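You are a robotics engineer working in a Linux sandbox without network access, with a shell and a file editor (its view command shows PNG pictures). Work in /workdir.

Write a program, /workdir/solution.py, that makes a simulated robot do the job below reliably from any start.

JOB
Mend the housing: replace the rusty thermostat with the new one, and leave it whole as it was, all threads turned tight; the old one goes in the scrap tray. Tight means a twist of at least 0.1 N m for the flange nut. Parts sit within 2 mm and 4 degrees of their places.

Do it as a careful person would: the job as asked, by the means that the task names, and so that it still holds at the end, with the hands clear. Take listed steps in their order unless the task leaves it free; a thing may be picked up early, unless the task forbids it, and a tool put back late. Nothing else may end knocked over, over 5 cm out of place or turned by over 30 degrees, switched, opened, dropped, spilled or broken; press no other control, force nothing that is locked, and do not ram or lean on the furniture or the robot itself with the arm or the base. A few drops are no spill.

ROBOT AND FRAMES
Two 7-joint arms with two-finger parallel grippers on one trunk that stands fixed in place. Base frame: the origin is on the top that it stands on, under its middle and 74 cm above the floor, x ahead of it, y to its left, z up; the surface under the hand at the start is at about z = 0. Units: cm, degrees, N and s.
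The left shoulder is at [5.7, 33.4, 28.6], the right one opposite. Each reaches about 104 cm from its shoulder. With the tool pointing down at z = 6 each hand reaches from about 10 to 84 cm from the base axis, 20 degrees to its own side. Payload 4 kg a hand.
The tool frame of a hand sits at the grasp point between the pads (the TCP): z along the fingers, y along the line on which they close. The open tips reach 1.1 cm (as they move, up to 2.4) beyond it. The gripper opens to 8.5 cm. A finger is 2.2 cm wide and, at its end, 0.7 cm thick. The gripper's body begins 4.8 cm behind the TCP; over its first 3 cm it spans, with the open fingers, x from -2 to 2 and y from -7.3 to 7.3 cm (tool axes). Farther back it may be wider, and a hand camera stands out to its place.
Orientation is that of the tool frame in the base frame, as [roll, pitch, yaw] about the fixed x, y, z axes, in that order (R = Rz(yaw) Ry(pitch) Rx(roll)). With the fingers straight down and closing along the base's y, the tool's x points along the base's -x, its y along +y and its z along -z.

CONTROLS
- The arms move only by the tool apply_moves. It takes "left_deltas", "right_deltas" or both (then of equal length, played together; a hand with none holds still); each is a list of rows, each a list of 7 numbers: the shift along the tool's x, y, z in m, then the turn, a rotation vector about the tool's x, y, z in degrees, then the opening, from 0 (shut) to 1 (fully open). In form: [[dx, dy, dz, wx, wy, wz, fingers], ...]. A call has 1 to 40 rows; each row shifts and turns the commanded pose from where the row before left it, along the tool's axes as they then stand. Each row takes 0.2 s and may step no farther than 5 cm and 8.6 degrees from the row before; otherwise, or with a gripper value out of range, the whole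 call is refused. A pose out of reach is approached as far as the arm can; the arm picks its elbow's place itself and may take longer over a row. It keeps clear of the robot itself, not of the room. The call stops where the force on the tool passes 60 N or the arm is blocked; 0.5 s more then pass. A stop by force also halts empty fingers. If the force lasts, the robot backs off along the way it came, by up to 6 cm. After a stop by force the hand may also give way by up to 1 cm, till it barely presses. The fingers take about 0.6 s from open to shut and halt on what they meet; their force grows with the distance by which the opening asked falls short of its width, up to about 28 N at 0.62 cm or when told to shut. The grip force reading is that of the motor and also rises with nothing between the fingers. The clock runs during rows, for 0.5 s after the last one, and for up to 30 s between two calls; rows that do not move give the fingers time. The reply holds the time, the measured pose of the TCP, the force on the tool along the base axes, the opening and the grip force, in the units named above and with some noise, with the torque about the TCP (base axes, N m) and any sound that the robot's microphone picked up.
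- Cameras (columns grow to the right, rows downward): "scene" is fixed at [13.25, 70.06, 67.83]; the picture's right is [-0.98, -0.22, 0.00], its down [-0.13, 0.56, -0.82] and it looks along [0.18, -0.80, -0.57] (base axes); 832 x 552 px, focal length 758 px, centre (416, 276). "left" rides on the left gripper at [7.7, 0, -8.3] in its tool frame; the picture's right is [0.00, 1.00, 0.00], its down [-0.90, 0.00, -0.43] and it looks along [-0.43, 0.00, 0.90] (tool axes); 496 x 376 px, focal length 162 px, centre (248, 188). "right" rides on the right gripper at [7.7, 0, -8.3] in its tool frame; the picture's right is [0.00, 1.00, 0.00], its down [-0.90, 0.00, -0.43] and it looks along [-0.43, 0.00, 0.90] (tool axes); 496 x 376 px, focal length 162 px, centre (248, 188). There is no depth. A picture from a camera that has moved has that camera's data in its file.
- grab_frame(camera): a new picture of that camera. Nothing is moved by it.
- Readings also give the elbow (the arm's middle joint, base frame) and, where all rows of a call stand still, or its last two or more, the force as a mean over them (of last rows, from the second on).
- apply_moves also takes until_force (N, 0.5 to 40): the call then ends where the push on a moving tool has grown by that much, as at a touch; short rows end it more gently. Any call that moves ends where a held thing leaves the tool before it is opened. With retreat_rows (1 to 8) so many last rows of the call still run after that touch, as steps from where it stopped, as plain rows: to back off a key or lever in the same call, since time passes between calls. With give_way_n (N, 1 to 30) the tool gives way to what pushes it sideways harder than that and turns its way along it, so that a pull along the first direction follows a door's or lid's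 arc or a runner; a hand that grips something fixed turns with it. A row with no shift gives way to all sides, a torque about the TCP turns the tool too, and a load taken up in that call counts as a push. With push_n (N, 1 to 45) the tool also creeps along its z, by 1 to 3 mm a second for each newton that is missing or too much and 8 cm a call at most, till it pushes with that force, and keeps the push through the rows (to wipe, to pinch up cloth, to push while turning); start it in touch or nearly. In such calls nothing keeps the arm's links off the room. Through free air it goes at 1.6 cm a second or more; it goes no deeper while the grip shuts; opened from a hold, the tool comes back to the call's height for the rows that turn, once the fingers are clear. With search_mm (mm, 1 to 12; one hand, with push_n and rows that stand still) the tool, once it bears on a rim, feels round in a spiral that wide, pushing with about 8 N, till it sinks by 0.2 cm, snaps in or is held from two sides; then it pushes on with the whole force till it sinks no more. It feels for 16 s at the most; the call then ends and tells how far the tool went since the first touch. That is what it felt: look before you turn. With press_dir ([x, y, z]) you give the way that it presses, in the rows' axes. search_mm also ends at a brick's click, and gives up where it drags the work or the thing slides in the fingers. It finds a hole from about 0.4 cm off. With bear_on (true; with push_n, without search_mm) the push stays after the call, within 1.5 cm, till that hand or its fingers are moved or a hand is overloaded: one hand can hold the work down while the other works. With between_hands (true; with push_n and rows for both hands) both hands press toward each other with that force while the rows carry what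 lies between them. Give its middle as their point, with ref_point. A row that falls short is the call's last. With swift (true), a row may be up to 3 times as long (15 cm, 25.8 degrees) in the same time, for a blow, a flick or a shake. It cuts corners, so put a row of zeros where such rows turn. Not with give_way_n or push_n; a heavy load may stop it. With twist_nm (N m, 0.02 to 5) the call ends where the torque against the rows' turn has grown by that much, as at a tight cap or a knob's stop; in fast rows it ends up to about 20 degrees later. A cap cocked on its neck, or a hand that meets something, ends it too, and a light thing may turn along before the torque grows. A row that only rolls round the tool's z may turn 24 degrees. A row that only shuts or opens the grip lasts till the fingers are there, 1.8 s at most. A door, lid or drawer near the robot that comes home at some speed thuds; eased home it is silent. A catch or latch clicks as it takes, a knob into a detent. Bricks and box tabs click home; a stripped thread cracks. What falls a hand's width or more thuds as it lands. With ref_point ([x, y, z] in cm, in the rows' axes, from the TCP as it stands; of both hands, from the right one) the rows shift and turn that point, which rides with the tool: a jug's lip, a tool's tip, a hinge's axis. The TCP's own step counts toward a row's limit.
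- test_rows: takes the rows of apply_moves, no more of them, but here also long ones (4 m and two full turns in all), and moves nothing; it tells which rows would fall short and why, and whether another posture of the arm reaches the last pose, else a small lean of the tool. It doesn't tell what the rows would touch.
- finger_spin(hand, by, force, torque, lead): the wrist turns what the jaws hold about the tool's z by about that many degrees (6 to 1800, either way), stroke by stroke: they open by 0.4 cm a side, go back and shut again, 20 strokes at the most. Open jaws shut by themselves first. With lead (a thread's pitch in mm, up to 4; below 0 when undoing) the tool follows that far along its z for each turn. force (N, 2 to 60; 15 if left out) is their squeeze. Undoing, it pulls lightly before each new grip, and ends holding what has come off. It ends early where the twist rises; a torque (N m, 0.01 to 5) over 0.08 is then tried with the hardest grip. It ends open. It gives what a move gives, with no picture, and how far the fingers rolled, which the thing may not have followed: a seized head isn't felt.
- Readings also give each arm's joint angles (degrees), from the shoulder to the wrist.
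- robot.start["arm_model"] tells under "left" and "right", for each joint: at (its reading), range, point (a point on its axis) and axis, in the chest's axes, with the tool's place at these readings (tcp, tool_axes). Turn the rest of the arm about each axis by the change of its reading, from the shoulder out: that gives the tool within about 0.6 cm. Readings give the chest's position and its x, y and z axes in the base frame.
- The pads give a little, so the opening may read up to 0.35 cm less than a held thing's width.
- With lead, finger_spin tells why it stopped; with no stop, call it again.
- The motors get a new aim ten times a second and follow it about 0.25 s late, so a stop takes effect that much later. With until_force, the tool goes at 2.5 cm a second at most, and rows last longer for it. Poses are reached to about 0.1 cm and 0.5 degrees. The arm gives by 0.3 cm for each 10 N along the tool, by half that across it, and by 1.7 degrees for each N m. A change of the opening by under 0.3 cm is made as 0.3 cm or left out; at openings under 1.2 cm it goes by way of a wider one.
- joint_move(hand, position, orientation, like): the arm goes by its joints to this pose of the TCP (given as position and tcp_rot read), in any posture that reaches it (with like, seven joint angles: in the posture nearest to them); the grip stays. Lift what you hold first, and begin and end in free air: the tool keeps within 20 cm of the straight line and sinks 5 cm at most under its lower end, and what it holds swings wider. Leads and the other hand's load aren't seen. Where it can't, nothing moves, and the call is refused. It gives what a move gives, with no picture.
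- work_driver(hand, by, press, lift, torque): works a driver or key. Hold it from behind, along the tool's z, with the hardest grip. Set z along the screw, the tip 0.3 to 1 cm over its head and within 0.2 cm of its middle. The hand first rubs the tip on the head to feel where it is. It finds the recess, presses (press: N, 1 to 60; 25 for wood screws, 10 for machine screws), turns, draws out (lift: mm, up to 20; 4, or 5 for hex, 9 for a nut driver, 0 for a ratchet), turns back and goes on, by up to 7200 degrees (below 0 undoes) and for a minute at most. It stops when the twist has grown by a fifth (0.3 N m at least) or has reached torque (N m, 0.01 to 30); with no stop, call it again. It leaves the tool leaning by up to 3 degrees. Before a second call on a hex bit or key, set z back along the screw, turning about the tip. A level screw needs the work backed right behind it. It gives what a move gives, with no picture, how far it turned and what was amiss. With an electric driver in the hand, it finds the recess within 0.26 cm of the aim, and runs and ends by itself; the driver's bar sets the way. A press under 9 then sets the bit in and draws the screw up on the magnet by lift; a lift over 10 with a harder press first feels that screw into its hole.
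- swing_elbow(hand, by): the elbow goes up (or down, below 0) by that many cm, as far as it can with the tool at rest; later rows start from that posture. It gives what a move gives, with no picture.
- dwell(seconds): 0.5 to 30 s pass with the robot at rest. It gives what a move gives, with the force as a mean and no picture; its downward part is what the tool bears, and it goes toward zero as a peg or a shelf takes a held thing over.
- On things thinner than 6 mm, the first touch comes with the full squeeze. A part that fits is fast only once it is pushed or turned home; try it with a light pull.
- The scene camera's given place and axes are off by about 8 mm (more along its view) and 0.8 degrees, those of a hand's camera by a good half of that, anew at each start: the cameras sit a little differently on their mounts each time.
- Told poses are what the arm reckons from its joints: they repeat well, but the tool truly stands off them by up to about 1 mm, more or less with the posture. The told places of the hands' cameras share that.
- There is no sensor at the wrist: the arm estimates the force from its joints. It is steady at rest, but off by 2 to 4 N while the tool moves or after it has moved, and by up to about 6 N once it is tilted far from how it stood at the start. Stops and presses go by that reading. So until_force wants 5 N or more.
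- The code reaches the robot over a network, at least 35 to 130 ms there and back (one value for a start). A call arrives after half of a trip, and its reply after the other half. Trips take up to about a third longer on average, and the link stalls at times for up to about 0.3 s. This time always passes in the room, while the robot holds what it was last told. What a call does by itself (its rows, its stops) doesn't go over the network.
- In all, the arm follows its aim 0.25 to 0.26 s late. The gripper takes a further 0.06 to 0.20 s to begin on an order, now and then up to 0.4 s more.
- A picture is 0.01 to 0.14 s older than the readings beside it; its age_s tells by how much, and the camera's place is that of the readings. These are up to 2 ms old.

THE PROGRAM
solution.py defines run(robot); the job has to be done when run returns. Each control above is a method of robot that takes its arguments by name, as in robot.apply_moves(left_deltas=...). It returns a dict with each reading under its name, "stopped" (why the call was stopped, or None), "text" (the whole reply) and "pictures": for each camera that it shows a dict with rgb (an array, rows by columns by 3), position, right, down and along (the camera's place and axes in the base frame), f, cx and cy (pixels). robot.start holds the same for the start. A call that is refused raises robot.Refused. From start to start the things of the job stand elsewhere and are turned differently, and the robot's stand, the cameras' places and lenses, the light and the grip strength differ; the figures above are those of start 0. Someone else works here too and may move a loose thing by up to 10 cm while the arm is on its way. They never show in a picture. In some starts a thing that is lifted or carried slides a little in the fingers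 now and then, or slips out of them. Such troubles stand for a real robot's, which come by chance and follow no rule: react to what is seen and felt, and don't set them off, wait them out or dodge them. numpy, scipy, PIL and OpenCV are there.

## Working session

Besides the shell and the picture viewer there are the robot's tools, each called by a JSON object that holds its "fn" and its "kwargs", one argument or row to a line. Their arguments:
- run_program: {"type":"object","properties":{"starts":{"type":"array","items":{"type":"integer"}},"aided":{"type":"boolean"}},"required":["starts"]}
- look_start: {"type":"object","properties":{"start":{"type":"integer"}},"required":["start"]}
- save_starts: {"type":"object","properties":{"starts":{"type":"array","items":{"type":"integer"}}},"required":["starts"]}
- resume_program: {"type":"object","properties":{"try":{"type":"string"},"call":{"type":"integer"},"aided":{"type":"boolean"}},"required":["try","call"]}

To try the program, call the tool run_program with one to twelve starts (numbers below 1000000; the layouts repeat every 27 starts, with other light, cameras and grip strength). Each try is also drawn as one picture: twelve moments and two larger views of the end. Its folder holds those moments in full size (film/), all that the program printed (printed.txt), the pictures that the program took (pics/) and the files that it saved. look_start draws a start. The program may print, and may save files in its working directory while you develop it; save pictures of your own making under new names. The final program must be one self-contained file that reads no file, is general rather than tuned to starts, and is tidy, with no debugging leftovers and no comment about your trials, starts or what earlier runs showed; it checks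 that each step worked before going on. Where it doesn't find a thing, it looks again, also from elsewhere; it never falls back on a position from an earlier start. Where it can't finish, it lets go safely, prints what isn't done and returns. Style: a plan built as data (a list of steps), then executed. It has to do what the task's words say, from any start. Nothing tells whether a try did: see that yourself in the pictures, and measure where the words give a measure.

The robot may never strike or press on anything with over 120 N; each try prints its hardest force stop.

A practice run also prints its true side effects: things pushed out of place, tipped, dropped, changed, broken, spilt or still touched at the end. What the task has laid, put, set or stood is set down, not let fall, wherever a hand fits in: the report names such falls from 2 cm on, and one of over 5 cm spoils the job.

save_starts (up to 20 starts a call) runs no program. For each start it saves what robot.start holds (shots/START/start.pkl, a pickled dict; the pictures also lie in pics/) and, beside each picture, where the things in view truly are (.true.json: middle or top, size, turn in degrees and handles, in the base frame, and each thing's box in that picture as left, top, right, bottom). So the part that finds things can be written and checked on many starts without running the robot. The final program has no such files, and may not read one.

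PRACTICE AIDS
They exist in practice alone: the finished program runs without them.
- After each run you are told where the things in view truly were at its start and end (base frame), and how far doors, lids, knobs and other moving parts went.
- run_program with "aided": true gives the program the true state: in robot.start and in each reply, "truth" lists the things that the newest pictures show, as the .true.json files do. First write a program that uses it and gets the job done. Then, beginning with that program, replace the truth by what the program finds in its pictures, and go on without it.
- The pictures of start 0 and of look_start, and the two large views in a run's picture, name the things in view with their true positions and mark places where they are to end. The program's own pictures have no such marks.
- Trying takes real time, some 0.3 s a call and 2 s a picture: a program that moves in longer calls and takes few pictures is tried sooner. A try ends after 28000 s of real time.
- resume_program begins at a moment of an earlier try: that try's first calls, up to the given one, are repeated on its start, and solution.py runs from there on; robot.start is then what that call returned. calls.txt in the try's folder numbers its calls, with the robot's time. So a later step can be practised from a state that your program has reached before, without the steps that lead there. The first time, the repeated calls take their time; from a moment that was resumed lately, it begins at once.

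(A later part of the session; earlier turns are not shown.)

```bash
cd /workdir && cat src/c_parts.py src/c_sight.py
```

```text
# ---------------------------------------------------------------- the parts

def block(low, high):
    return np.array(list(product(*zip(low, high))), float)


def cone(start, end, radius, end_radius=None):
    circle = ring(1, 0) @ aligned(np.subtract(end, start)).T
    return np.r_[radius * circle + start, (end_radius or radius) * circle + end]


def post(low, high, radius, top_radius=None, x=0.0, y=0.0):
    return cone((x, y, low), (x, y, high), radius, top_radius)


def skin(corners, spacing):
    """Points on and just under the surface of the convex body with these corners."""
    spans = [np.linspace(a, b, int(np.ceil((b - a) / spacing)) + 1) for a, b in zip(corners.min(0), corners.max(0))]
    points = np.stack(np.meshgrid(*spans), axis=-1).reshape(-1, 3)
    planes = np.unique(ConvexHull(corners).equations.round(4), axis=0)
    outside = (points @ planes[:, :3].T + planes[:, 3]).max(axis=1)
    return np.r_[corners, points[(outside < 0.01) & (outside > -spacing)]]


def dark_ring(radius, centre, normal, count=6):
    """Points round a centre, each with the way that it faces."""
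    return np.c_[ring(radius, 0, count) @ aligned(normal).T + centre, np.tile(normal, (count, 1))]


def rim(channel, step, corners, count=6, **options):
    """The sides of a level polygon whose corners run anticlockwise."""
    sides = [straight_edge(channel, step, start, end, np.cross(end - start, (0, 0, 1)) / np.linalg.norm(end - start), count)
             for start, end in zip(corners, np.roll(corners, -1, axis=0))]
    return Edge(channel, step, np.concatenate([side.points for side in sides]),
                np.concatenate([side.normals for side in sides]), **options)


@dataclass(eq=False)
class Kind:
    """A kind of thing, in a frame at the middle of its foot."""
    pieces: dict                                    # convex bodies, by their colour
    looks: list = field(default_factory=list)       # what shows when it stands upright
    least: float = 0.6                              # the agreement of these looks that counts as seen
    turn_looks: list = field(default_factory=list)  # what shows the turn of a round part
    home_looks: list = field(default_factory=list)  # what shows when it sits in the housing
    period: float = 360.0                           # the turn after which it looks the same
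    marks: np.ndarray = None                        # dark points, with the ways that they face
    grip_height: float = 0.0                        # the TCP's height and the width for a grip from above
    grip_width: float = 0.0
    play: float = 0.0                               # how much wider the fingers open to take it
    handles: tuple = ()                             # centre, axis and width of round stretches to hold it by

    def __post_init__(self):
        self.bodies = [piece for pieces in self.pieces.values() for piece in pieces]
        self.corners = np.concatenate(self.bodies)
        self.solid = np.concatenate([skin(body, 0.2 if np.ptp(body) < 25 else 0.4) for body in self.bodies])
        self.middle = 0.43 * (self.corners.min(axis=0) + self.corners.max(axis=0))
        self.radius = np.linalg.norm(self.corners - self.middle, axis=1).max()

    def rests(self):
        """The turns in which it can lie on a level top, grouped by their tilt; upside down is told by touch."""
        planes, groups = ConvexHull(self.corners).equations, {}
        feet = self.middle - planes[:, :3] * (planes @ np.r_[self.middle, 1])[:, None]
        overhang = (feet @ planes[:, :3].T + planes[:, 3]).max(axis=1)
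        for down in planes[(overhang < 0.01 * self.radius) & (planes[:, 2] < 0.99), :3]:
            turn = aligned(-down).T
            group = groups.setdefault(round(tilt_of(turn) / 22.5), [])
            if all(turn[2] @ other[2] < 0.95 for other in group):
                group.append(turn)
        return groups.values()


STUD_Y, STUD_TOP, NECK_TOP, BOSS_HEIGHT, SEAT_Z, TRAY_FLOOR = 4.8, 10.7, 7.5, 2.4, 4.7, 0.4
NUT_HEIGHT, NUT_FLANGE = 1.1, 1.7
STUDS = (STUD_Y, -STUD_Y)
BOLTS = [(x, y, 0.55) for x in (5.88, -4.87) for y in (8.87, -8.87)]
ARCH = [(-1.9, 3.0), (-0.6, 4.6), (0.6, 4.6), (1.9, 3.0)]
EASEL = np.array([(x, y, z) for y in (-21.2, 21.2) for x, z in ((-9.65, 0), (5, 26.5), (9.65, 0))])
CAGE, SEAL, DISC = post(0, 2.45, 1.6), post(2.45, 2.8, 2.7), post(2.45, 2.8, 2.4)
BRIDGE = np.array([(x, y, z) for x, z in ARCH for y in (0.6, -0.6)])


def flange(low, high):
    return np.concatenate([post(low, high, 3.0), *(post(low, high, 1.1, y=y) for y in STUDS)])


TRUNK = Kind({"any": [post(0, 50, 5, x=6, y=33), post(0, 50, 5, x=6, y=-33), post(0, 50, 5)]})

LEAFLET = Kind(
    pieces={"any": [1.04 * EASEL]},
    looks=[Patch("foreign", EASEL[0] + border((0.03, 0.02), (0.25, 0.98), 0, 8)[:, :2] @ (EASEL[[1, 3]] - EASEL[0])),
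           straight_edge("foreign", 0.7, EASEL[0], EASEL[3], (-1, 0, 0), 16, reach=2.0),
           *(straight_edge("foreign", 0.7, EASEL[at], 0.75 * EASEL[at] + 0.25 * EASEL[at + 1], (0, side, 0), 8,
                           reach=2.0, weight=0.5) for at, side in ((0, -1), (3, 1)))],
    least=0.4)

HOUSING = Kind(
    pieces={"red": [block((-6, -10, 0), (7, 10, 0.6))],
            "grey": [block((-4.0, -7.3, 0.6), (4.6, 7.3, 4.4)), post(4, NECK_TOP, 3.45), flange(4, NECK_TOP),
                     *(post(NECK_TOP, STUD_TOP, 0.4, y=y) for y in STUDS),
                     cone((0.85, -7.3, 2.3), (0.85, -11.9, 2.3), 1.0)],
            "rubber": [post(7.0, NECK_TOP, 1.8)],  # the bore, which is as dark as a seal
            "any": [cone((0, 7.3, 2.3), (0, 11.3, 2.3), 1.2)]},
    looks=[Patch("red", border((-5.4, -9.4), (6.4, 9.4), 0.4), hideable=True),
           Patch("wood", border((-7, -11), (8, 11), 0), 0.5, hideable=True),
           Patch("grey", np.r_[border((-3, -6.5), (4, 6.5), 3, 4), np.linspace((0, 0, 8), (0, 0, 14), 3),
                               np.linspace((-1, 0, 14), (-5, 0, 14), 4)]),
           Patch("green", ring(0.3, (0, 10.6, 2.3), 4), 0.5, hideable=True)])

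TRAY = Kind(
    pieces={"red": [block((-7, -5.5, 0), (7, 5.5, TRAY_FLOOR)),
                    *(block((-7, side * 5.1, 0), (7, side * 5.5, 3)) for side in (1, -1)),
                    *(block((side * 6.6, -5.5, 0), (side * 7, 5.5, 3)) for side in (1, -1))]},
    looks=[Patch("red", border((-6.5, -5), (6.5, 5), 1.5)), Patch("foreign", border((-4, -3), (4, 3), 0.5, 3), 0.5),
           Patch("wood", border((-7.6, -6.1), (7.6, 6.1), 1.5), hideable=True),
           rim("redness", 0.3, border((-7, -5.5), (7, 5.5), 3, 1), reach=1.0)],
    least=0.55, period=180)

NUT = Kind(
    pieces={"brass": [post(0, 0.2, NUT_FLANGE / 2), post(0.2, NUT_HEIGHT, 0.7)]},
    looks=[round_edge("brass", 0.7, 0.75, (0, 0, 0.55), 12, reach=0.6), Patch("brass", ring(0.35, (0, 0, 0.55), 6), 0.5),
           round_edge("light", -0.8, 0.38, (0, 0, NUT_HEIGHT), 16)],
    least=0.45, period=60,
    home_looks=[Patch("brass", np.r_[ring(0.52, (0, 0, NUT_HEIGHT), 12), ring(0.55, (0, 0, 0.6), 12)])],
    turn_looks=[rim("redness", -0.08, ring(0.75, (0, 0, NUT_HEIGHT), 6), 4, reach=0.08)],
    marks=np.r_[dark_ring(0.2, (0, 0, NUT_HEIGHT), (0, 0, 1)), dark_ring(0.2, (0, 0, 0), (0, 0, -1))],
    grip_height=2.75, grip_width=1.28, play=1.3,
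    handles=[((0, 0, 0.5), (0, 0, 1), NUT_FLANGE), ((0, 0, 1.05), (0, 0, 1), 1.4),
             ((0, 0, 0.55), (1, 0, 0), NUT_HEIGHT)])

PIPE_EDGES = [straight_edge("grey", 0.7, (-1.5, side * 1.5, 6.5), (-5.5, side * 1.5, 6.5), (0, side, 0),
                            reach=0.8, weight=0.25) for side in (1, -1)]
OUTLET = Kind(
    pieces={"grey": [post(0, 0.6, 3.45), flange(0, 0.6), post(0.6, 2, 2.8), post(2, 4, 2.8, 1.5),
                     np.r_[post(4, 5.2, 1.5), cone((-0.4, 0, 6.1), (-0.5, 0, 6.2), 1.5),
                           cone((-1.3, 0, 6.5), (-1.4, 0, 6.5), 1.5)],
                     cone((-1.3, 0, 6.5), (-5.85, 0, 6.5), 1.5, 1.6),
                     *(post(0, BOSS_HEIGHT, 1.1, y=y) for y in STUDS)]},
    looks=[Patch("grey", np.r_[ring(2.2, (0, 0, 2), 8), np.linspace((0, -5, 1.5), (0, 5, 1.5), 6),
                               np.linspace((-1, 0, 6.5), (-5.3, 0, 6.5), 6)]),
           *PIPE_EDGES, *(round_edge("light", -0.6, 0.45, (0, y, BOSS_HEIGHT), 16, weight=0.75) for y in STUDS)],
    least=0.75, home_looks=PIPE_EDGES,
    marks=np.concatenate([dark_ring(0.8, (-5.85, 0, 6.5), (-1, 0, 0)),
                          *(dark_ring(0.2, (0, y, z), (0, 0, up), 3) for y in STUDS for z, up in ((0, -1), (BOSS_HEIGHT, 1)))]),
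    grip_height=6.7, grip_width=3.0, play=2.1,
    handles=[((-2.5, 0, 6.5), (1, 0, 0), 3.1), ((0, 0, 5.2), (0, 0, 1), 3.1)])

SEAL_EDGES = [round_edge("light", 0.6, 2.39, (0, 0, 2.8), 32),
              round_edge("light", -0.6, 2.68, (0, 0, 2.7), 32, weight=0.5)]
THERMOSTAT = Kind(
    pieces={"brass": [CAGE], "rubber": [SEAL], "grey": [BRIDGE, DISC]},
    looks=[*SEAL_EDGES, round_edge("foreign", 0.7, 2.7, (0, 0, 2.7), 16, reach=0.7)],
    least=0.45, home_looks=SEAL_EDGES,
    turn_looks=[*(straight_edge("light", 0.12, (a[0], side * 0.6, a[1]), (b[0], side * 0.6, b[1]), (0, side, 0),
                                signed=False) for side in (1, -1) for a, b in zip(ARCH, ARCH[1:])),
                *(straight_edge("light", 0.12, (side * 0.6, -0.6, 4.6), (side * 0.6, 0.6, 4.6), (side, 0, 0),
                                signed=False) for side in (1, -1))],
    period=180,
    marks=np.r_[dark_ring(2.55, (0, 0, 2.8), (0, 0, 1), 16), dark_ring(2.55, (0, 0, 2.45), (0, 0, -1), 16),
                np.c_[ring(2.65, (0, 0, 2.6)), ring(1, 0)]],
    grip_height=5.6, grip_width=1.2, play=1.8, handles=[((0, 0, 2.6), (0, 0, 1), 5.4), ((0, 0, 1), (0, 0, 1), 3.2)])

RUST_EDGE = round_edge("rust", 0.7, 2.39, (0, 0, 2.8), 32, reach=0.7)
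RUSTY = replace(
    THERMOSTAT, pieces={"rust": [CAGE, BRIDGE, DISC], "rubber": [SEAL]}, home_looks=[RUST_EDGE],
    looks=[RUST_EDGE, round_edge("light", -0.4, 2.68, (0, 0, 2.7), 32, weight=0.5),
           Patch("rust", np.r_[ring(1.8, (0, 0, 2.8), 12), ring(0.4, (0, 0, 3.5), 4)], 0.5)])


@dataclass(eq=False)
class Thing:
    """A thing on the bench; `home` is its pose in the housing, and `fitted` says that it sits there or is a fixture."""
    name: str
    kind: Kind
    home: np.ndarray = None
    fitted: bool = False
    pose: np.ndarray = None
    known: bool = False


# ---------------------------------------------------------------- parts in pictures

def alike(kind, frame, period=None):
    """The poses that a part can't tell from this one."""
    return [frame @ pose(turn=(0, 0, yaw)) for yaw in np.arange(0, 360, period or kind.period)]


def refit(kind, views, frame, shift, rise=0.0):
    """The exact pose of an upright part near `frame`, and its score."""
    found, score = fit(kind.looks, views, frame, (shift, shift, rise, 0, 0, 0 if kind.turn_looks else 8 * shift))
    if kind.turn_looks:
        poses = found @ np.array([pose(turn=(0, 0, yaw)) for yaw in np.arange(-kind.period / 2, kind.period / 2, 2)])
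        found = poses[agreement(kind.turn_looks, views, poses).argmax()]
    return found, score


def silhouette(outlines, shape):
    """A mask of convex bodies, each given by the pixels of its corners."""
    mask = np.zeros(shape, np.uint8)
    for corners in filter(len, outlines):
        cv2.fillConvexPoly(mask, cv2.convexHull(np.int32(16 * corners)), 1, shift=4)
    return mask


def signs(view, kind, others):
    """How much each pixel speaks for (1) or against (-1) a part of this kind, given the other things."""
    def covered(*colours):
        outlines = [view.outline(placed(other.pose, body)) for other in others
                    for colour in colours or other.kind.pieces for body in other.kind.pieces.get(colour, ())]
        return cv2.dilate(silhouette(outlines, wood.shape), np.ones((5, 5), np.uint8))

    wood = view.channels["wood"]
    sign = np.max([view.channels[colour] * (1 - covered(colour, "any")) for colour in kind.pieces], axis=0)
    return np.float32((sign - (1 - sign) * np.where(covered(), 0.15, 0.2 + 0.8 * wood)) * view.channels["seen"])


def is_gone(view, thing, others):
    """Whether the view shows bare wood over much of the outline that a thing would have."""
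    if view.sample(placed(thing.pose, [[thing.kind.middle]]), "seen")[0] < 1:
        return False
    sign = signs(view, thing.kind, others)
    mask = silhouette([view.outline(placed(thing.pose, body)) for body in thing.kind.bodies], sign.shape)
    inside = sign[cv2.erode(mask, np.ones((5, 5), np.uint8)) > 0]
    return (inside < -0.7).sum() > 0.25 * len(inside) + 20


def blob_scores(kind, views, others, places):
    """How clearly each place of a lattice shows a blob of a part's colours and size that no other thing explains."""
    scores, sights = 0.0, 0.5
    for view in views:
        view.channels["signs"] = signs(view, kind, others)
        core, halo = (np.array([view.sample(places + offset, "signs", "seen")
                                for offset in offsets * kind.radius @ view.camera[:3, :3].T])
                      for offsets in (np.r_[ring(0.2, 0, 3), ring(0.45, 0, 6)], ring(1.4, 0, 10)))
        sign, seen = core.mean(axis=0)
        scores += (sign - np.maximum(halo[:, 0], 0).mean(axis=0)) * seen
        sights += seen
    return scores / sights


class Likeness:
    """Scores the poses of a part near a place by its outline and its dark marks, up to about 1."""
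    SIZE = 64

    def __init__(self, kind, views, others, place):
        self.kind, self.windows = kind, []
        scale = self.SIZE / (3.6 * kind.radius + 1)
        self.area = scale ** 2 * ConvexHull(kind.corners).area / 4
        for view in views:
            zoom = scale * view.depth(place) / view.focal
            corner = self.SIZE / 2 - zoom * view.pixels(place)
            window = cv2.warpAffine(signs(view, kind, others), np.c_[zoom * np.eye(2), corner], (self.SIZE,) * 2)
            self.windows.append((view, zoom, corner, window))

    def masks(self, poses):
        """For each view: the view, its window round the part, and the part's mask in that window at each pose."""
        corners, ends = placed(poses, self.kind.corners), np.cumsum([len(body) for body in self.kind.bodies])[:-1]
        for view, zoom, corner, window in self.windows:
            bodies = np.split(view.pixels(corners) * zoom + corner, ends, axis=1)
            yield view, window, np.array([silhouette(outlines, window.shape) for outlines in zip(*bodies)])

    def __call__(self, poses, slack=0.0):
        kind, total = self.kind, 0.0
        marks, normals = placed(poses, kind.marks[:, :3]), kind.marks[:, 3:] @ np.swapaxes(poses[:, :3, :3], 1, 2)
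        for view, window, masks in self.masks(poses):
            toward = view.camera[:3, 3] - marks
            facing = ramp((normals * toward).sum(axis=2) / np.linalg.norm(toward, axis=2), 0, 0.6)
            black, seen = view.sample(marks, "black", "seen")
            total += masks.reshape(len(poses), -1) @ window.ravel() / self.area
            total += (facing * seen * (black - 0.3)).mean(axis=1)
        return total / len(self.windows)

    def spill(self, frame):
        """How much of the part's colours goes on beyond its outline, as it does on some larger thing."""
        shares = []
        for _, window, (mask,) in self.masks(frame[None]):
            halo = cv2.dilate(mask, np.ones((13, 13), np.uint8)) - cv2.dilate(mask, np.ones((5, 5), np.uint8))
            shares.append((np.maximum(window, 0) * halo).sum() / (halo.sum() + 1))
        return np.mean(shares)


def match_shape(kind, views, others, place):
    """The resting pose of a part with its middle near `place` that explains the views best, and its score."""
    score = Likeness(kind, views, others, place)
    support, shift, found = place[2] - kind.middle[2], 0.1 + 0.15 * kind.radius, []
    spread = np.array((shift, shift, 0.1 if support < 1 else 0.4, 0, 0, 12))
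    for turns in kind.rests():
        seeds = np.array([pose(spot, turned((0, 0, yaw)) @ turn) @ pose(-kind.middle) for turn in turns
                          for yaw in range(0, 360, 20) for spot in [place, *ring(1.5 * shift, place, 6)]])
        seeds[:, 2, 3] += support - placed(seeds, kind.corners)[..., 2].min(axis=1)
        frame, _ = best_of(climb(score, seeds[at], spread, 6, 50, kind.middle) for at in np.argsort(-score(seeds))[:8])
        found.append(climb(score, frame, spread / 2, 8, 80, kind.middle))
    frame, value = best_of(found)
    if tilt_of(frame) > 1:
        frame, value = climb(score, frame, (shift / 4, shift / 4, shift / 4, 3, 3, 3), 8, 80, kind.middle)
    elif support < 1:
        frame = raised(frame, support - frame[2, 3])
    return frame, value - 3 * score.spill(frame)


def dark_spot(view, channel, centre, inner, outer, reach):
    """The place, level with `centre`, where the channel is lowest against its surroundings."""
    for half, spacing in ((reach, 0.1), (0.12, 0.015)):
        places = around(centre, half, spacing).reshape(-1, 1, 3)
        (outside,), (inside,) = (view.sample(places + ring(radius, 0), channel) for radius in (outer, inner))
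        contrast = np.tanh((outside - inside) / 0.5)
        scores = contrast.mean(axis=1) - 0.5 * contrast.std(axis=1)
        centre = places[scores.argmax(), 0]
    return centre, scores.max()


def calibrate(views, housing):
    """The camera's mount and the housing's pose that put the bolts and studs where the views show them."""
    marks = [*((bolt, "redness", 0.4, 0.95, 0.4) for bolt in BOLTS),
             *(((0, y, STUD_TOP), "yellowness", 0.15, 0.55, 0.2) for y in STUDS)]

    def misses(unknowns):
        for view in views:
            view.remount(unknowns[:6])
        frame = standing((*unknowns[6:8], 0), unknowns[8])
        return np.r_[np.ravel([view.pixels(placed(frame, mark)) - pixel for view, mark, pixel in sightings]),
                     0.2 * unknowns[:6]]

    unknowns = np.r_[np.zeros(6), housing[:2, 3], yaw_of(housing)]
    for reach, scale in ((1.3, 1.5), (0.4, 0.4)):
        sightings = []
        for view, (mark, channel, inner, outer, least) in product(views, marks):
            place, score = dark_spot(view, channel, placed(housing, mark), inner, outer, reach)
            if score > least:
                sightings.append((view, mark, view.pixels(place)))
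        unknowns = least_squares(misses, unknowns, loss="cauchy", f_scale=scale).x
        housing = standing((*unknowns[6:8], 0), unknowns[8])
        matched = (np.linalg.norm(misses(unknowns)[:-6].reshape(-1, 2), axis=1) < 1).sum()
    if matched < 2 * len(views):
        raise Trouble("the bolts and studs of the housing don't show clearly")
    return unknowns[:6], housing
```

```bash
cd /workdir && cat src/d_arm.py src/e_bench.py
```

```text
# ---------------------------------------------------------------- the arms

FULL_WIDTH, ROW_TURN, MOST_ROWS, TOUCH, PITCH_MM, ELBOW_ROOM = 8.5, 8.0, 40, 6.0, 1.25, 19.0
EASY_JOINTS = np.array([(-140, 140), (-110, 110), (-90, 90), (28, 143), (-140, 140), (8, 112), (-165, 165)])


@lru_cache
def gripper_solid(width):
    """Points of the fingers, the palm, the camera and the wrist in the tool's frame."""
    pad, tip = width / 2, fingertip(width)
    finger = np.concatenate([skin(block((-1.1, pad, tip - 0.9), (1.1, pad + 0.75, tip)), 0.4),
                             skin(block((-1.1, pad, tip - 3.8), (1.1, pad + 1.3, tip - 0.9)), 0.6),
                             skin(block((-2, pad, -6), (2, pad + 3.1, tip - 4.1)), 1.0),
                             skin(block((-2, 0, -8), (2, 6 + 0.15 * width, -5.2)), 1.0)])
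    return np.concatenate([finger, finger * (1, -1, 1), skin(block((3, -2.3, -11), (10.8, 2.3, -7.2)), 1.2),
                           skin(block((4, -4.5, -21), (8, 4.5, -16)), 2.0),
                           *(ring(5, (0, 0, z), 20) for z in np.arange(-36, -8, 2))])


class Arm:
    """One arm: its readings, its reach and its moves."""

    def __init__(self, robot, side):
        self.robot, self.side, self.sign = robot, side, 1 if side == "left" else -1
        model = robot.start["arm_model"][side]
        points = np.array([*model["point"], model["tcp"]]) + robot.start["chest position"]
        self.shoulder = np.r_[points[0, :2], points[1, 2]]
        self.links = np.linalg.norm(np.diff(points[1::2], axis=0), axis=1)
        self.mount, self.trim = np.zeros(6), np.zeros(3)
        self.load, self.grip, self.unreached = None, None, []
        self.opening = FULL_WIDTH
        self.read(robot.start)

    @property
    def held(self):
        """The load's pose in the tool's frame."""
        return np.linalg.inv(self.grip.pose)

    def retrim(self, by):
        self.trim, self.tool, self.aim = self.trim + by, shifted(self.tool, by), shifted(self.aim, by)

    def order(self, control, **arguments):
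        try:
            return control(**arguments)
        except self.robot.Refused as refusal:
            raise Trouble(f"the {self.side} arm refused a move: {refusal}") from refusal

    def read(self, reply, aim=None):
        """Take in a reply. The motors' aim is only nudged by the reading while the tool follows it closely."""
        place, turn, self.joints, self.width = (
            reply[f"{self.side}_{name}"] for name in ("position", "tcp_rot", "joint angles", "gripper_width"))
        self.tool = pose(place + self.trim, Rotation.from_euler("xyz", turn, degrees=True).as_matrix())
        self.stopped = reply["stopped"] or ""
        followed = aim is not None and not self.stopped and np.less(apart(aim, self.tool), (0.4, 2)).all()
        self.aim = between(aim, self.tool, 4)[0] if followed else self.tool

    def look(self):
        picture = self.order(self.robot.grab_frame, camera=self.side)["pictures"][self.side]
        return View({**picture, "position": picture["position"] + self.trim}, self.tool, self.width, self.mount)

    def bearing(self, place):
        return np.degrees(np.arctan2(place[1] - self.shoulder[1], place[0] - self.shoulder[0]))

    def facing(self, place, yaw=0.0):
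        """The tool pointing down, at this yaw from the middle of the wrist's range."""
        return pointing_down(place, self.bearing(place) + 180 + yaw)

    def posture(self, tool):
        """The joint angles that reach a tool pose with the elbow up."""
        upper, fore, hand = self.links
        wrist = tool[:3, 3] - hand * tool[:3, 2]
        span, bearing = wrist - self.shoulder, self.bearing(wrist)
        elbow = np.arccos(np.clip((span @ span - upper ** 2 - fore ** 2) / (2 * upper * fore), -1, 1))
        rise = np.arctan2(np.hypot(*span[:2]), span[2]) - np.arctan2(fore * np.sin(elbow), upper + fore * np.cos(elbow))
        rest = (turned((0, 0, bearing)) @ turned((0, np.degrees(rise + elbow), 0))).T @ tool[:3, :3]
        swivel, bend, roll = np.degrees([np.arctan2(rest[1, 2], rest[0, 2]), np.arccos(np.clip(rest[2, 2], -1, 1)),
                                         np.arctan2(rest[2, 1], -rest[2, 0])])
        return np.array([-self.sign * bearing, np.degrees(rise), 0, np.degrees(elbow), self.sign * swivel, bend,
                         wrap(180 + self.sign * roll)])

    def strain(self, tool):
        """Near zero where the arm reaches a pose with ease, infinite where it doesn't reach it."""
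        used = abs(self.posture(tool) - EASY_JOINTS.mean(axis=1)) / (np.ptp(EASY_JOINTS, axis=1) / 2)
        failures = sum(np.hypot(*(tool - failed)[:2, 3]) < 6 and apart(tool, failed)[1] < 25 for failed in self.unreached)
        crowding = max(ELBOW_ROOM - np.linalg.norm(self.clearing(backed(tool, self.links[2]))), 0)
        return np.inf if used.max() > 1 else 4 * (used ** 6).sum() + 10 * failures + crowding / 2

    def clearing(self, tool):
        """The level vector from the other arm's base to a pose."""
        return (tool[:3, 3] - self.shoulder * (1, -1, 1)) * (1, 1, 0)

    def drawn_in(self, tool):
        """The pose, moved toward the arm's base as far as the arm's length demands."""
        upper, fore, hand = self.links
        span = tool[:3, 3] - hand * tool[:3, 2] - self.shoulder
        farthest = np.sqrt((0.98 * (upper + fore)) ** 2 - span[2] ** 2)
        return shifted(tool, span * (1, 1, 0) * min(farthest / np.hypot(*span[:2]) - 1, 0))

    def arc(self, end, stride, samples):
        """Poses round the arm's base from the tool to `end`, so many to a row, turning the way the wrist can."""
        start = self.aim
        bearing, radii = self.bearing(start[:3, 3]), [np.hypot(*(p[:2, 3] - self.shoulder[:2])) for p in (start, end)]
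        sweep = self.bearing(end[:3, 3]) - bearing
        turn = start[:3, :3].T @ turned((0, 0, -sweep)) @ end[:3, :3]
        needed = self.sign * (self.posture(end)[6] - self.joints[6])
        roll = needed + wrap(np.degrees(np.arctan2(turn[1, 0] - turn[0, 1], turn[0, 0] + turn[1, 1])) - needed)
        lean = turn_of(turn @ turned((0, 0, -roll)))
        rows = max(1.1 * apart(start, end)[0] / stride, (abs(sweep - roll) + np.linalg.norm(lean)) / (ROW_TURN - 0.2), 1)
        poses = []
        for share in np.linspace(0, 1, int(np.ceil(rows)) * samples + 1):
            place = turned((0, 0, bearing + share * sweep)) @ (np.interp(share, (0, 1), radii), 0, 0) + self.shoulder
            poses.append(pose((*place[:2], np.interp(share, (0, 1), (start[2, 3], end[2, 3]))),
                              turned((0, 0, share * sweep)) @ start[:3, :3] @ turned(share * lean)
                              @ turned((0, 0, share * roll))))
        return np.array(poses)

    def send(self, poses, stride, **options):
        """Play the rows that lead through the poses, till they end or are stopped."""
        while poses:
            steps = [self.aim]
            for target in poses:
                distance, angle = apart(steps[-1], target)
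                steps += between(steps[-1], target, int(np.ceil(max(distance / stride, angle / ROW_TURN, 1))))
            steps, poses = steps[:MOST_ROWS + 1], steps[MOST_ROWS + 1:]
            changes = np.linalg.inv(steps[:-1]) @ steps[1:]
            rows = np.c_[changes[:, :3, 3] / 100, turn_of(changes[:, :3, :3]), [self.opening / FULL_WIDTH] * len(changes)]
            self.read(self.order(self.robot.apply_moves, **{f"{self.side}_deltas": rows.tolist()}, **options), steps[-1])
            if self.load and (self.width < 0.6 or "left the tool" in self.stopped):
                self.lose_load()
            if self.stopped:
                return

    def lose_load(self):
        lost, self.load = self.load, None
        lost.pose, lost.known = self.tool @ self.held, False
        raise Trouble(f"the {lost.name} slipped out")

    def go(self, *poses, stride=4.8):
        self.send(poses, stride)
        if not self.stopped and apart(self.tool, poses[-1])[0] > 0.25:
            self.send(poses[-1:], stride)
        if np.greater(apart(self.tool, poses[-1]), (0.8, 4)).any():
            self.unreached.append(poses[-1])
            raise Trouble(f"the {self.side} hand didn't arrive: {self.stopped or 'out of reach'}")

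    def feel(self, target, stride, force=TOUCH):
        """Move toward a pose till something resists; tells whether it did."""
        self.send([target], stride, until_force=force)
        return bool(self.stopped)

    def open_to(self, width):
        self.opening = min(width, FULL_WIDTH)
        self.send([self.aim] * 2, 1.0)

    def spin(self, by, **options):
        """Turn a nut stroke by stroke along its thread; tells how far the fingers rolled."""
        reply = self.order(self.robot.finger_spin, hand=self.side, by=by, lead=np.sign(by) * PITCH_MM, **options)
        self.read(reply)
        self.opening = self.width
        return abs(reply["fingers rolled"])

    def straighten(self, target):
        """Go by the joints to a pose in free air, with the elbow up."""
        turn = Rotation.from_matrix(target[:3, :3]).as_euler("xyz", degrees=True)
        self.read(self.order(self.robot.joint_move, hand=self.side, position=(target[:3, 3] - self.trim).tolist(),
                             orientation=turn.tolist(), like=self.posture(target).tolist()))


# ---------------------------------------------------------------- the bench

CELL, MAP_LOW, MAP_HIGH = 0.2, np.array([-16, -84]), np.array([88, 84])
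CELLS = lattice(MAP_LOW, MAP_HIGH, CELL)
LOW, TALLEST, HIGH, CEILING, WALL = 12.0, 28.0, 34.0, 42.0, 200.0
SIDE_ROOM = 62.0  # how far to either side of the housing any part of a hand may go
CALIBRATION_VIEWS = [(0, 30, 0), (-9, 20, 0), (0, 20, 0), (9, 20, 0), (0, 20, 45), (0, 20, 90), (0, 20, -45), (0, 20, -90)]
LOOKOUTS = [(-4, 0), (-8, 18), (-8, -18), (6, 26), (6, -26), (10, 0), (-16, 0)]
FAINT_MATCH, CLEAR_MATCH = 0.1, 0.3


def cells_of(points):
    index = np.clip(np.round((points[..., :2] - MAP_LOW) / CELL).astype(int), 0, np.array(CELLS.shape[:2]) - 1)
    return index[..., 0], index[..., 1]


def disc(radius):
    return cv2.getStructuringElement(cv2.MORPH_ELLIPSE, (2 * round(radius / CELL) + 1,) * 2)


def depth_in(mask):
    return cv2.distanceTransform(mask.astype(np.uint8), cv2.DIST_L2, 5) * CELL


def shortfall(relief, tools, solid):
    """How far each tool pose must rise for the solid that it carries to clear the relief."""
    points = placed(tools, solid)
    return (relief[cells_of(points)] - points[..., 2]).max(axis=-1)


class Bench:
    """What stands where, and the ways of the arms between it."""

    def __init__(self, robot, things):
        self.arms = [Arm(robot, side) for side in ("right", "left")]
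        self.things = {thing.name: thing for thing in things}
        self.housing = self.things["housing"]
        self.bare, self.middle, self.slopes = np.zeros(CELLS.shape[:2], np.uint8), 0.0, 4.0

    def others(self, thing):
        return [other for other in self.things.values() if other.known and other is not thing]

    def heaps(self):
        """Whatever was never seen as bare top, nor is known, counts as a heap: steep near the work, sheer far from it."""
        bare = cv2.morphologyEx(cv2.morphologyEx(self.bare, cv2.MORPH_CLOSE, disc(0.6)), cv2.MORPH_OPEN, disc(0.8))
        return np.minimum(self.slopes * depth_in(bare == 0), TALLEST)

    def relief(self, margin, without=None, heaps=True):
        """The height of what stands on each cell or within a margin of it; the trunk and the far sides are walls."""
        heights = self.heaps() if heaps else np.zeros(self.bare.shape, np.float32)
        for thing in self.things.values():
            if thing.pose is not None and thing is not without:
                points = placed(thing.pose, thing.kind.solid)
                np.maximum.at(heights, cells_of(points), points[:, 2])
        heights[(heights > CEILING) | (abs(CELLS[..., 1] - self.middle) > SIDE_ROOM)] = WALL
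        return cv2.dilate(heights, disc(margin))

    def note(self, thing, frame):
        thing.pose, thing.known = frame, True
        footprint = np.zeros_like(self.bare)
        footprint[cells_of(placed(frame, thing.kind.solid))] = 1
        self.bare |= cv2.dilate(footprint, disc(2.0))

    def look(self, arm):
        """Take a picture; note where it shows bare top, and which loose things have left their places."""
        view = arm.look()
        wood, black, seen = view.sample(CELLS, "wood", "black", "seen")
        self.bare |= (wood * seen > 0.7) & (black == 0) & (view.depth(CELLS) > 2)
        if arm.load:
            arm.load.pose = arm.tool @ arm.held
        for thing in self.others(arm.load):
            if not thing.fitted and is_gone(view, thing, self.others(thing)):
                self.trace("gone", None, thing=thing)
                thing.known = False
        return view

    def travel(self, arm, target):
        """Take the tool over everything in the way to the target, or as near above it as is clear."""
        for other in self.arms:
            if other is not arm:
                self.park(other)
        self.cross(arm, target)

    def way_to(self, arm, target, stride):
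        """The poses of a hump over everything between the tool and the target, and the lowest clear height at each."""
        way = arm.arc(target, stride, 4)
        first = last = gripper_solid(arm.width)
        if arm.load:
            first = last = np.r_[first, placed(arm.held, arm.load.kind.solid[::7])]
            way[1:-1, 2, 3] = min(way[0, 2, 3], way[-1, 2, 3])
        else:
            last = gripper_solid(arm.opening)
            way[1:-1, 2, 3] = np.maximum(way[1:-1, 2, 3], LOW if apart(arm.tool, target)[0] > 6 else 0)
        early = min(24, len(way) // 2)
        leaving = np.linalg.norm(way[:, :2, 3] - way[0, :2, 3], axis=1) < min(3.0, apart(way[0], way[-1])[0] / 2)
        for margin in (0.6 if arm.load else 1.2, 0.2):
            relief = self.relief(margin, arm.load)
            rise = np.r_[shortfall(relief, way[:early], np.r_[first, last]), shortfall(relief, way[early:], last)]
            floor = way[:, 2, 3] + np.maximum(rise + 1.3, 0)
            floor[leaving & (floor > CEILING) & (floor[0] > CEILING)] = way[0, 2, 3]
            if floor.max() < CEILING:
                break
        hump = np.minimum(np.maximum.accumulate(floor), np.maximum.accumulate(floor[::-1])[::-1])
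        way[:, 2, 3] = maximum_filter1d(hump, 9)
        return way, floor

    def cross(self, arm, target, detour=True):
        """Go the direct way; where that is shut, go by the open space over the housing and turn the hand there."""
        stride = 2.0 if arm.load else 4.5
        way, floor = self.way_to(arm, target, stride)
        if floor.max() > CEILING:
            if floor[-1] > CEILING or not detour or not self.housing.known:
                arm.unreached.append(target)
                raise Trouble(f"the {arm.side} hand has no free way")
            for end in (arm.aim, target):
                self.cross(arm, pointing_down(self.housing.pose[:3, 3] + (-4, 0, 24), yaw_of(end)), detour=False)
            return self.cross(arm, target, detour=False)
        try:
            if way[0, 2, 3] > arm.aim[2, 3] + 0.2:
                arm.go(*map(arm.drawn_in, between(arm.aim, way[0], 2)), stride=stride * 0.6)
            arm.go(*map(arm.drawn_in, way[4::4]))
        except Trouble:
            self.give_room(arm)
            raise
        if way[-1, 2, 3] > floor[-1] + 0.3:
            arm.feel(arm.drawn_in(raised(way[-1], floor[-1] - way[-1, 2, 3])), 0.5, 2 * TOUCH)

    def give_room(self, arm):
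        """Step away from the other arm's base, if the hand is near it: there the arms hinder each other."""
        away = arm.clearing(arm.aim)
        if np.linalg.norm(away) < ELBOW_ROOM:
            for turn in (0, 45, -45):
                way, floor = self.way_to(arm, shifted(arm.aim, turned((0, 0, turn)) @ away * 0.45), 2.0)
                if floor.max() < max(arm.aim[2, 3], LOW) + 0.5:
                    return arm.send(list(way[4::4]), 2.0, until_force=2 * TOUCH)

    def park(self, arm):
        rest = arm.facing((arm.shoulder[0] + 32, self.middle + arm.sign * (SIDE_ROOM - 12), HIGH))
        if apart(arm.tool, rest)[0] > 3:
            self.cross(arm, raised(arm.aim, HIGH - arm.aim[2, 3]))
            self.cross(arm, rest)
            if abs(arm.joints[2]) > 25:
                arm.straighten(rest)

    def switch_cost(self, arm):
        """Calling up the arm that is farther from the housing costs a little."""
        return 3.0 * (arm is max(self.arms, key=lambda each: apart(each.tool, self.housing.pose)[0]))

    def views_from(self, arm, tools, count):
        """Pictures from the first few of these tool poses that the arm gets to."""
        views = []
        if not arm.load:
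            arm.opening = FULL_WIDTH
        for tool in tools:
            if len(views) < count and arm.strain(tool) < np.inf:
                with suppress(Trouble):
                    self.travel(arm, tool)
                    views.append(self.look(arm))
        return views

    def views_of(self, place, height, stations, count):
        """Pictures of a place from stations (yaw, back, aside) round it, by the arm that reaches most of them."""
        def tools(arm):
            return [arm.facing((*place[:2], height), yaw) @ pose((-back, aside, 0)) for yaw, back, aside in stations]

        arm = min(self.arms, key=lambda each: self.switch_cost(each) + sum(min(each.strain(tool), 6) for tool in tools(each)))
        return self.views_from(arm, tools(arm), count)

    def find_housing(self):
        for arm in self.arms:
            arm.go(shifted(arm.tool, (0, 3 * arm.sign, max(HIGH + 2 - arm.tool[2, 3], 0))))
        views, leaflet = [], self.things["leaflet"]
        for aside in (-6, -16, 4):
            for arm in self.arms:
                arm.straighten(pointing_down(arm.shoulder * (1, 1, 0) + (30, aside * arm.sign, HIGH), 180))
                views.append(self.look(arm))
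            frame, score = search(HOUSING.looks, views, lattice((12, -30), (54, 36), 1.5), np.arange(0, 360, 15), 1.5)
            self.trace("housing", None, score=score)
            if score > HOUSING.least:
                break
        else:
            raise Trouble("the housing isn't in sight")
        self.place_housing(frame)
        behind = lattice((frame[0, 3] + 14, -40), (80, 50), 3)
        frame, score = search(LEAFLET.looks, views, behind, np.arange(-45, 46, 7.5), 3)
        self.trace("leaflet", None, thing=leaflet, frame=frame, score=score)
        if score > LEAFLET.least:
            self.note(leaflet, frame)

    def place_housing(self, frame):
        self.note(self.housing, frame)
        self.middle = frame[1, 3]
        self.slopes = np.float32(4 + 16 * ramp(np.linalg.norm(CELLS - frame[:3, 3], axis=2), 36, 44))
        for thing in self.things.values():
            if thing.fitted and thing.home is not None:
                self.note(thing, self.home_of(thing))

    def calibrate_hand(self, side):
        """The right hand fixes where the housing is; the left hand's readings are trimmed to agree with it."""
        arm, centre = self.arms[side == "left"], self.housing.pose[:3, 3]
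        tools = [arm.facing(centre + (0, aside, height), yaw) for aside, height, yaw in CALIBRATION_VIEWS]
        views = self.views_from(arm, tools, len(tools))
        if len(views) < 4:
            raise Trouble(f"the {side} hand doesn't get over the housing")
        arm.mount, frame = calibrate(views, self.housing.pose)
        self.trace("calibrated", arm, frame=frame)
        if side == "right":
            self.place_housing(frame)
        else:
            arm.retrim(centre - frame[:3, 3])

    def find_missing(self):
        for thing in self.things.values():
            if not thing.known and not thing.fitted:
                (self.find_tray if thing.kind is TRAY else self.find_part)(thing)

    def lookouts(self, thing):
        """Pairs of pictures from above: first of where a thing was last, then all round the housing."""
        places = [self.housing.pose[:3, 3] + (x, y, 0) for x, y in LOOKOUTS]
        if thing.pose is not None:
            places.insert(0, thing.pose[:3, 3])
        return filter(None, (self.views_of(place, 24, [(-50, 0, 0), (50, 0, 0), (0, 0, 0), (0, 6, 0)], 2)
                             for place in places))

    def top(self, spacing):
        """A lattice of the places where a loose thing may lie."""
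        return lattice((4, self.middle - SIDE_ROOM + 12), (66, self.middle + SIDE_ROOM - 12), spacing)

    def find_tray(self, tray):
        for views in self.lookouts(tray):
            frame, score = search(TRAY.looks, views, self.top(1.5), np.arange(0, 180, 12), 1.5)
            self.trace("tray", None, thing=tray, frame=frame, score=score)
            if score > TRAY.least:
                return self.note(tray, frame)
        raise Trouble(f"the {tray.name} isn't in sight")

    def find_part(self, thing):
        """Look closely at the likeliest places till one of them clearly holds the part, else take the best match."""
        kind, last, visited, found, score = thing.kind, thing.pose, [], None, FAINT_MATCH
        if last is not None and self.is_over_home(thing, last, 1.5) and self.sits_at_home(thing):
            return
        places = self.lying(thing, self.top(0.3 * kind.radius))
        nearness = 1 if last is None else 1 / (1 + np.linalg.norm(places - last[:3, 3], axis=2) / 30)
        for views in self.lookouts(thing):
            in_the_open = self.relief(2.0, thing)[cells_of(places)] < 20
            blobs = blob_scores(kind, views, self.others(thing), places) * nearness * in_the_open
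            for _ in range(2):
                for place in visited:
                    blobs[np.linalg.norm(places - place, axis=2) < kind.radius + 2] = 0
                if score < CLEAR_MATCH and blobs.max() > (0.06 if found is None else 0.15):
                    visited.append(places.reshape(-1, 3)[blobs.argmax()])
                    self.trace("blob", None, thing=thing, frame=pose(visited[-1]), score=blobs.max())
                    found, score = best_of([(found, score), self.examine(thing, visited[-1])])
            if score > CLEAR_MATCH:
                break
        if found is None:
            thing.pose = last
            raise Trouble(f"the {thing.name} isn't in sight")
        thing.fitted = tilt_of(found) < 1 and self.is_over_home(thing, found, 0.5)
        self.note(thing, found)

    def home_of(self, thing):
        return self.housing.pose @ thing.home

    def is_over_home(self, thing, frame, reach):
        return thing.home is not None and np.hypot(*(frame - self.home_of(thing))[:2, 3]) < reach

    def sits_at_home(self, thing):
        """Look from two sides whether a part sits at its place in the housing."""
        thing.pose = home = self.home_of(thing)
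        height = home[2, 3] + thing.kind.grip_height + 4
        views = self.views_of(home[:3, 3], height, [(-45, 0, 0), (45, 0, 0), (0, 0, 0), (90, 0, 0)], 2)
        score = agreement(thing.kind.home_looks, views, home[None])[0] if views else 0.0
        self.trace("checked", None, thing=thing, score=score)
        thing.known = thing.fitted = score > 0.25
        return thing.fitted

    def lying(self, thing, places):
        """The places, lifted to where the middle of a part would be that lies there."""
        under = self.relief(0.3 * thing.kind.radius, thing, heaps=False)[cells_of(places)]
        places[..., 2] = np.minimum(under, TALLEST) + thing.kind.middle[2]
        if thing.home is not None:
            home = placed(self.home_of(thing), thing.kind.middle)
            places[np.linalg.norm((places - home)[..., :2], axis=-1) < 0.6 * thing.kind.radius, 2] = home[2]
        return places

    def examine(self, thing, place):
        """How a part would lie near a place, by slanting pictures, and how well that matches them."""
        kind, far = thing.kind, 9 + thing.kind.radius / 2
        thing.pose = pose(place - kind.middle)
        stations = [(-45, 3, far), (-45, 3, -far), (45, 3, -far), (45, 3, far), (0, 3, 0), (90, 0, 0), (-90, 0, 0)]
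        views = self.views_of(place, place[2] + far, stations, 4)
        if len(views) < 2:
            return None, 0.0
        places = self.lying(thing, around(place, kind.radius, 0.1 * kind.radius))
        place = places.reshape(-1, 3)[blob_scores(kind, views, self.others(thing), places).argmax()]
        frame, score = match_shape(kind, views, self.others(thing), place)
        self.trace("examined", None, thing=thing, frame=frame, score=score, views=len(views))
        if tilt_of(frame) < 1:
            exact, sharpness = refit(kind, views, frame, 0.1)
            frame = exact if sharpness > 0.75 * kind.least else frame
        return frame, score

    def free_places(self, thing, count=6):
        """Places on the bare top with room round them, the nearest to the thing first."""
        room, places = 5.5 + 0.7 * thing.kind.radius, around(self.housing.pose[:3, 3], 36, 1.0).reshape(-1, 3)
        space = depth_in(self.relief(0.2, thing) < 0.05)[cells_of(places)]
        reach = np.array([np.linalg.norm(places[:, :2] - arm.shoulder[:2], axis=1) for arm in self.arms])
        costs = np.linalg.norm(places - thing.pose[:3, 3] * (1, 1, 0), axis=1) + 4 * np.maximum(room - space, 0)
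        costs += 3 * np.maximum(18 - places[:, 0], 0) + 3 * np.maximum(ELBOW_ROOM + 2 - reach.min(axis=0), 0)
        costs[(space < 0.7 * room) | (abs(reach - 46).min(axis=0) > 17)] = np.inf
        found = []
        while len(found) < count and costs.min() < np.inf:
            found.append(places[costs.argmin()])
            costs[np.linalg.norm(places - found[-1], axis=1) < 4] = np.inf
        return found
```

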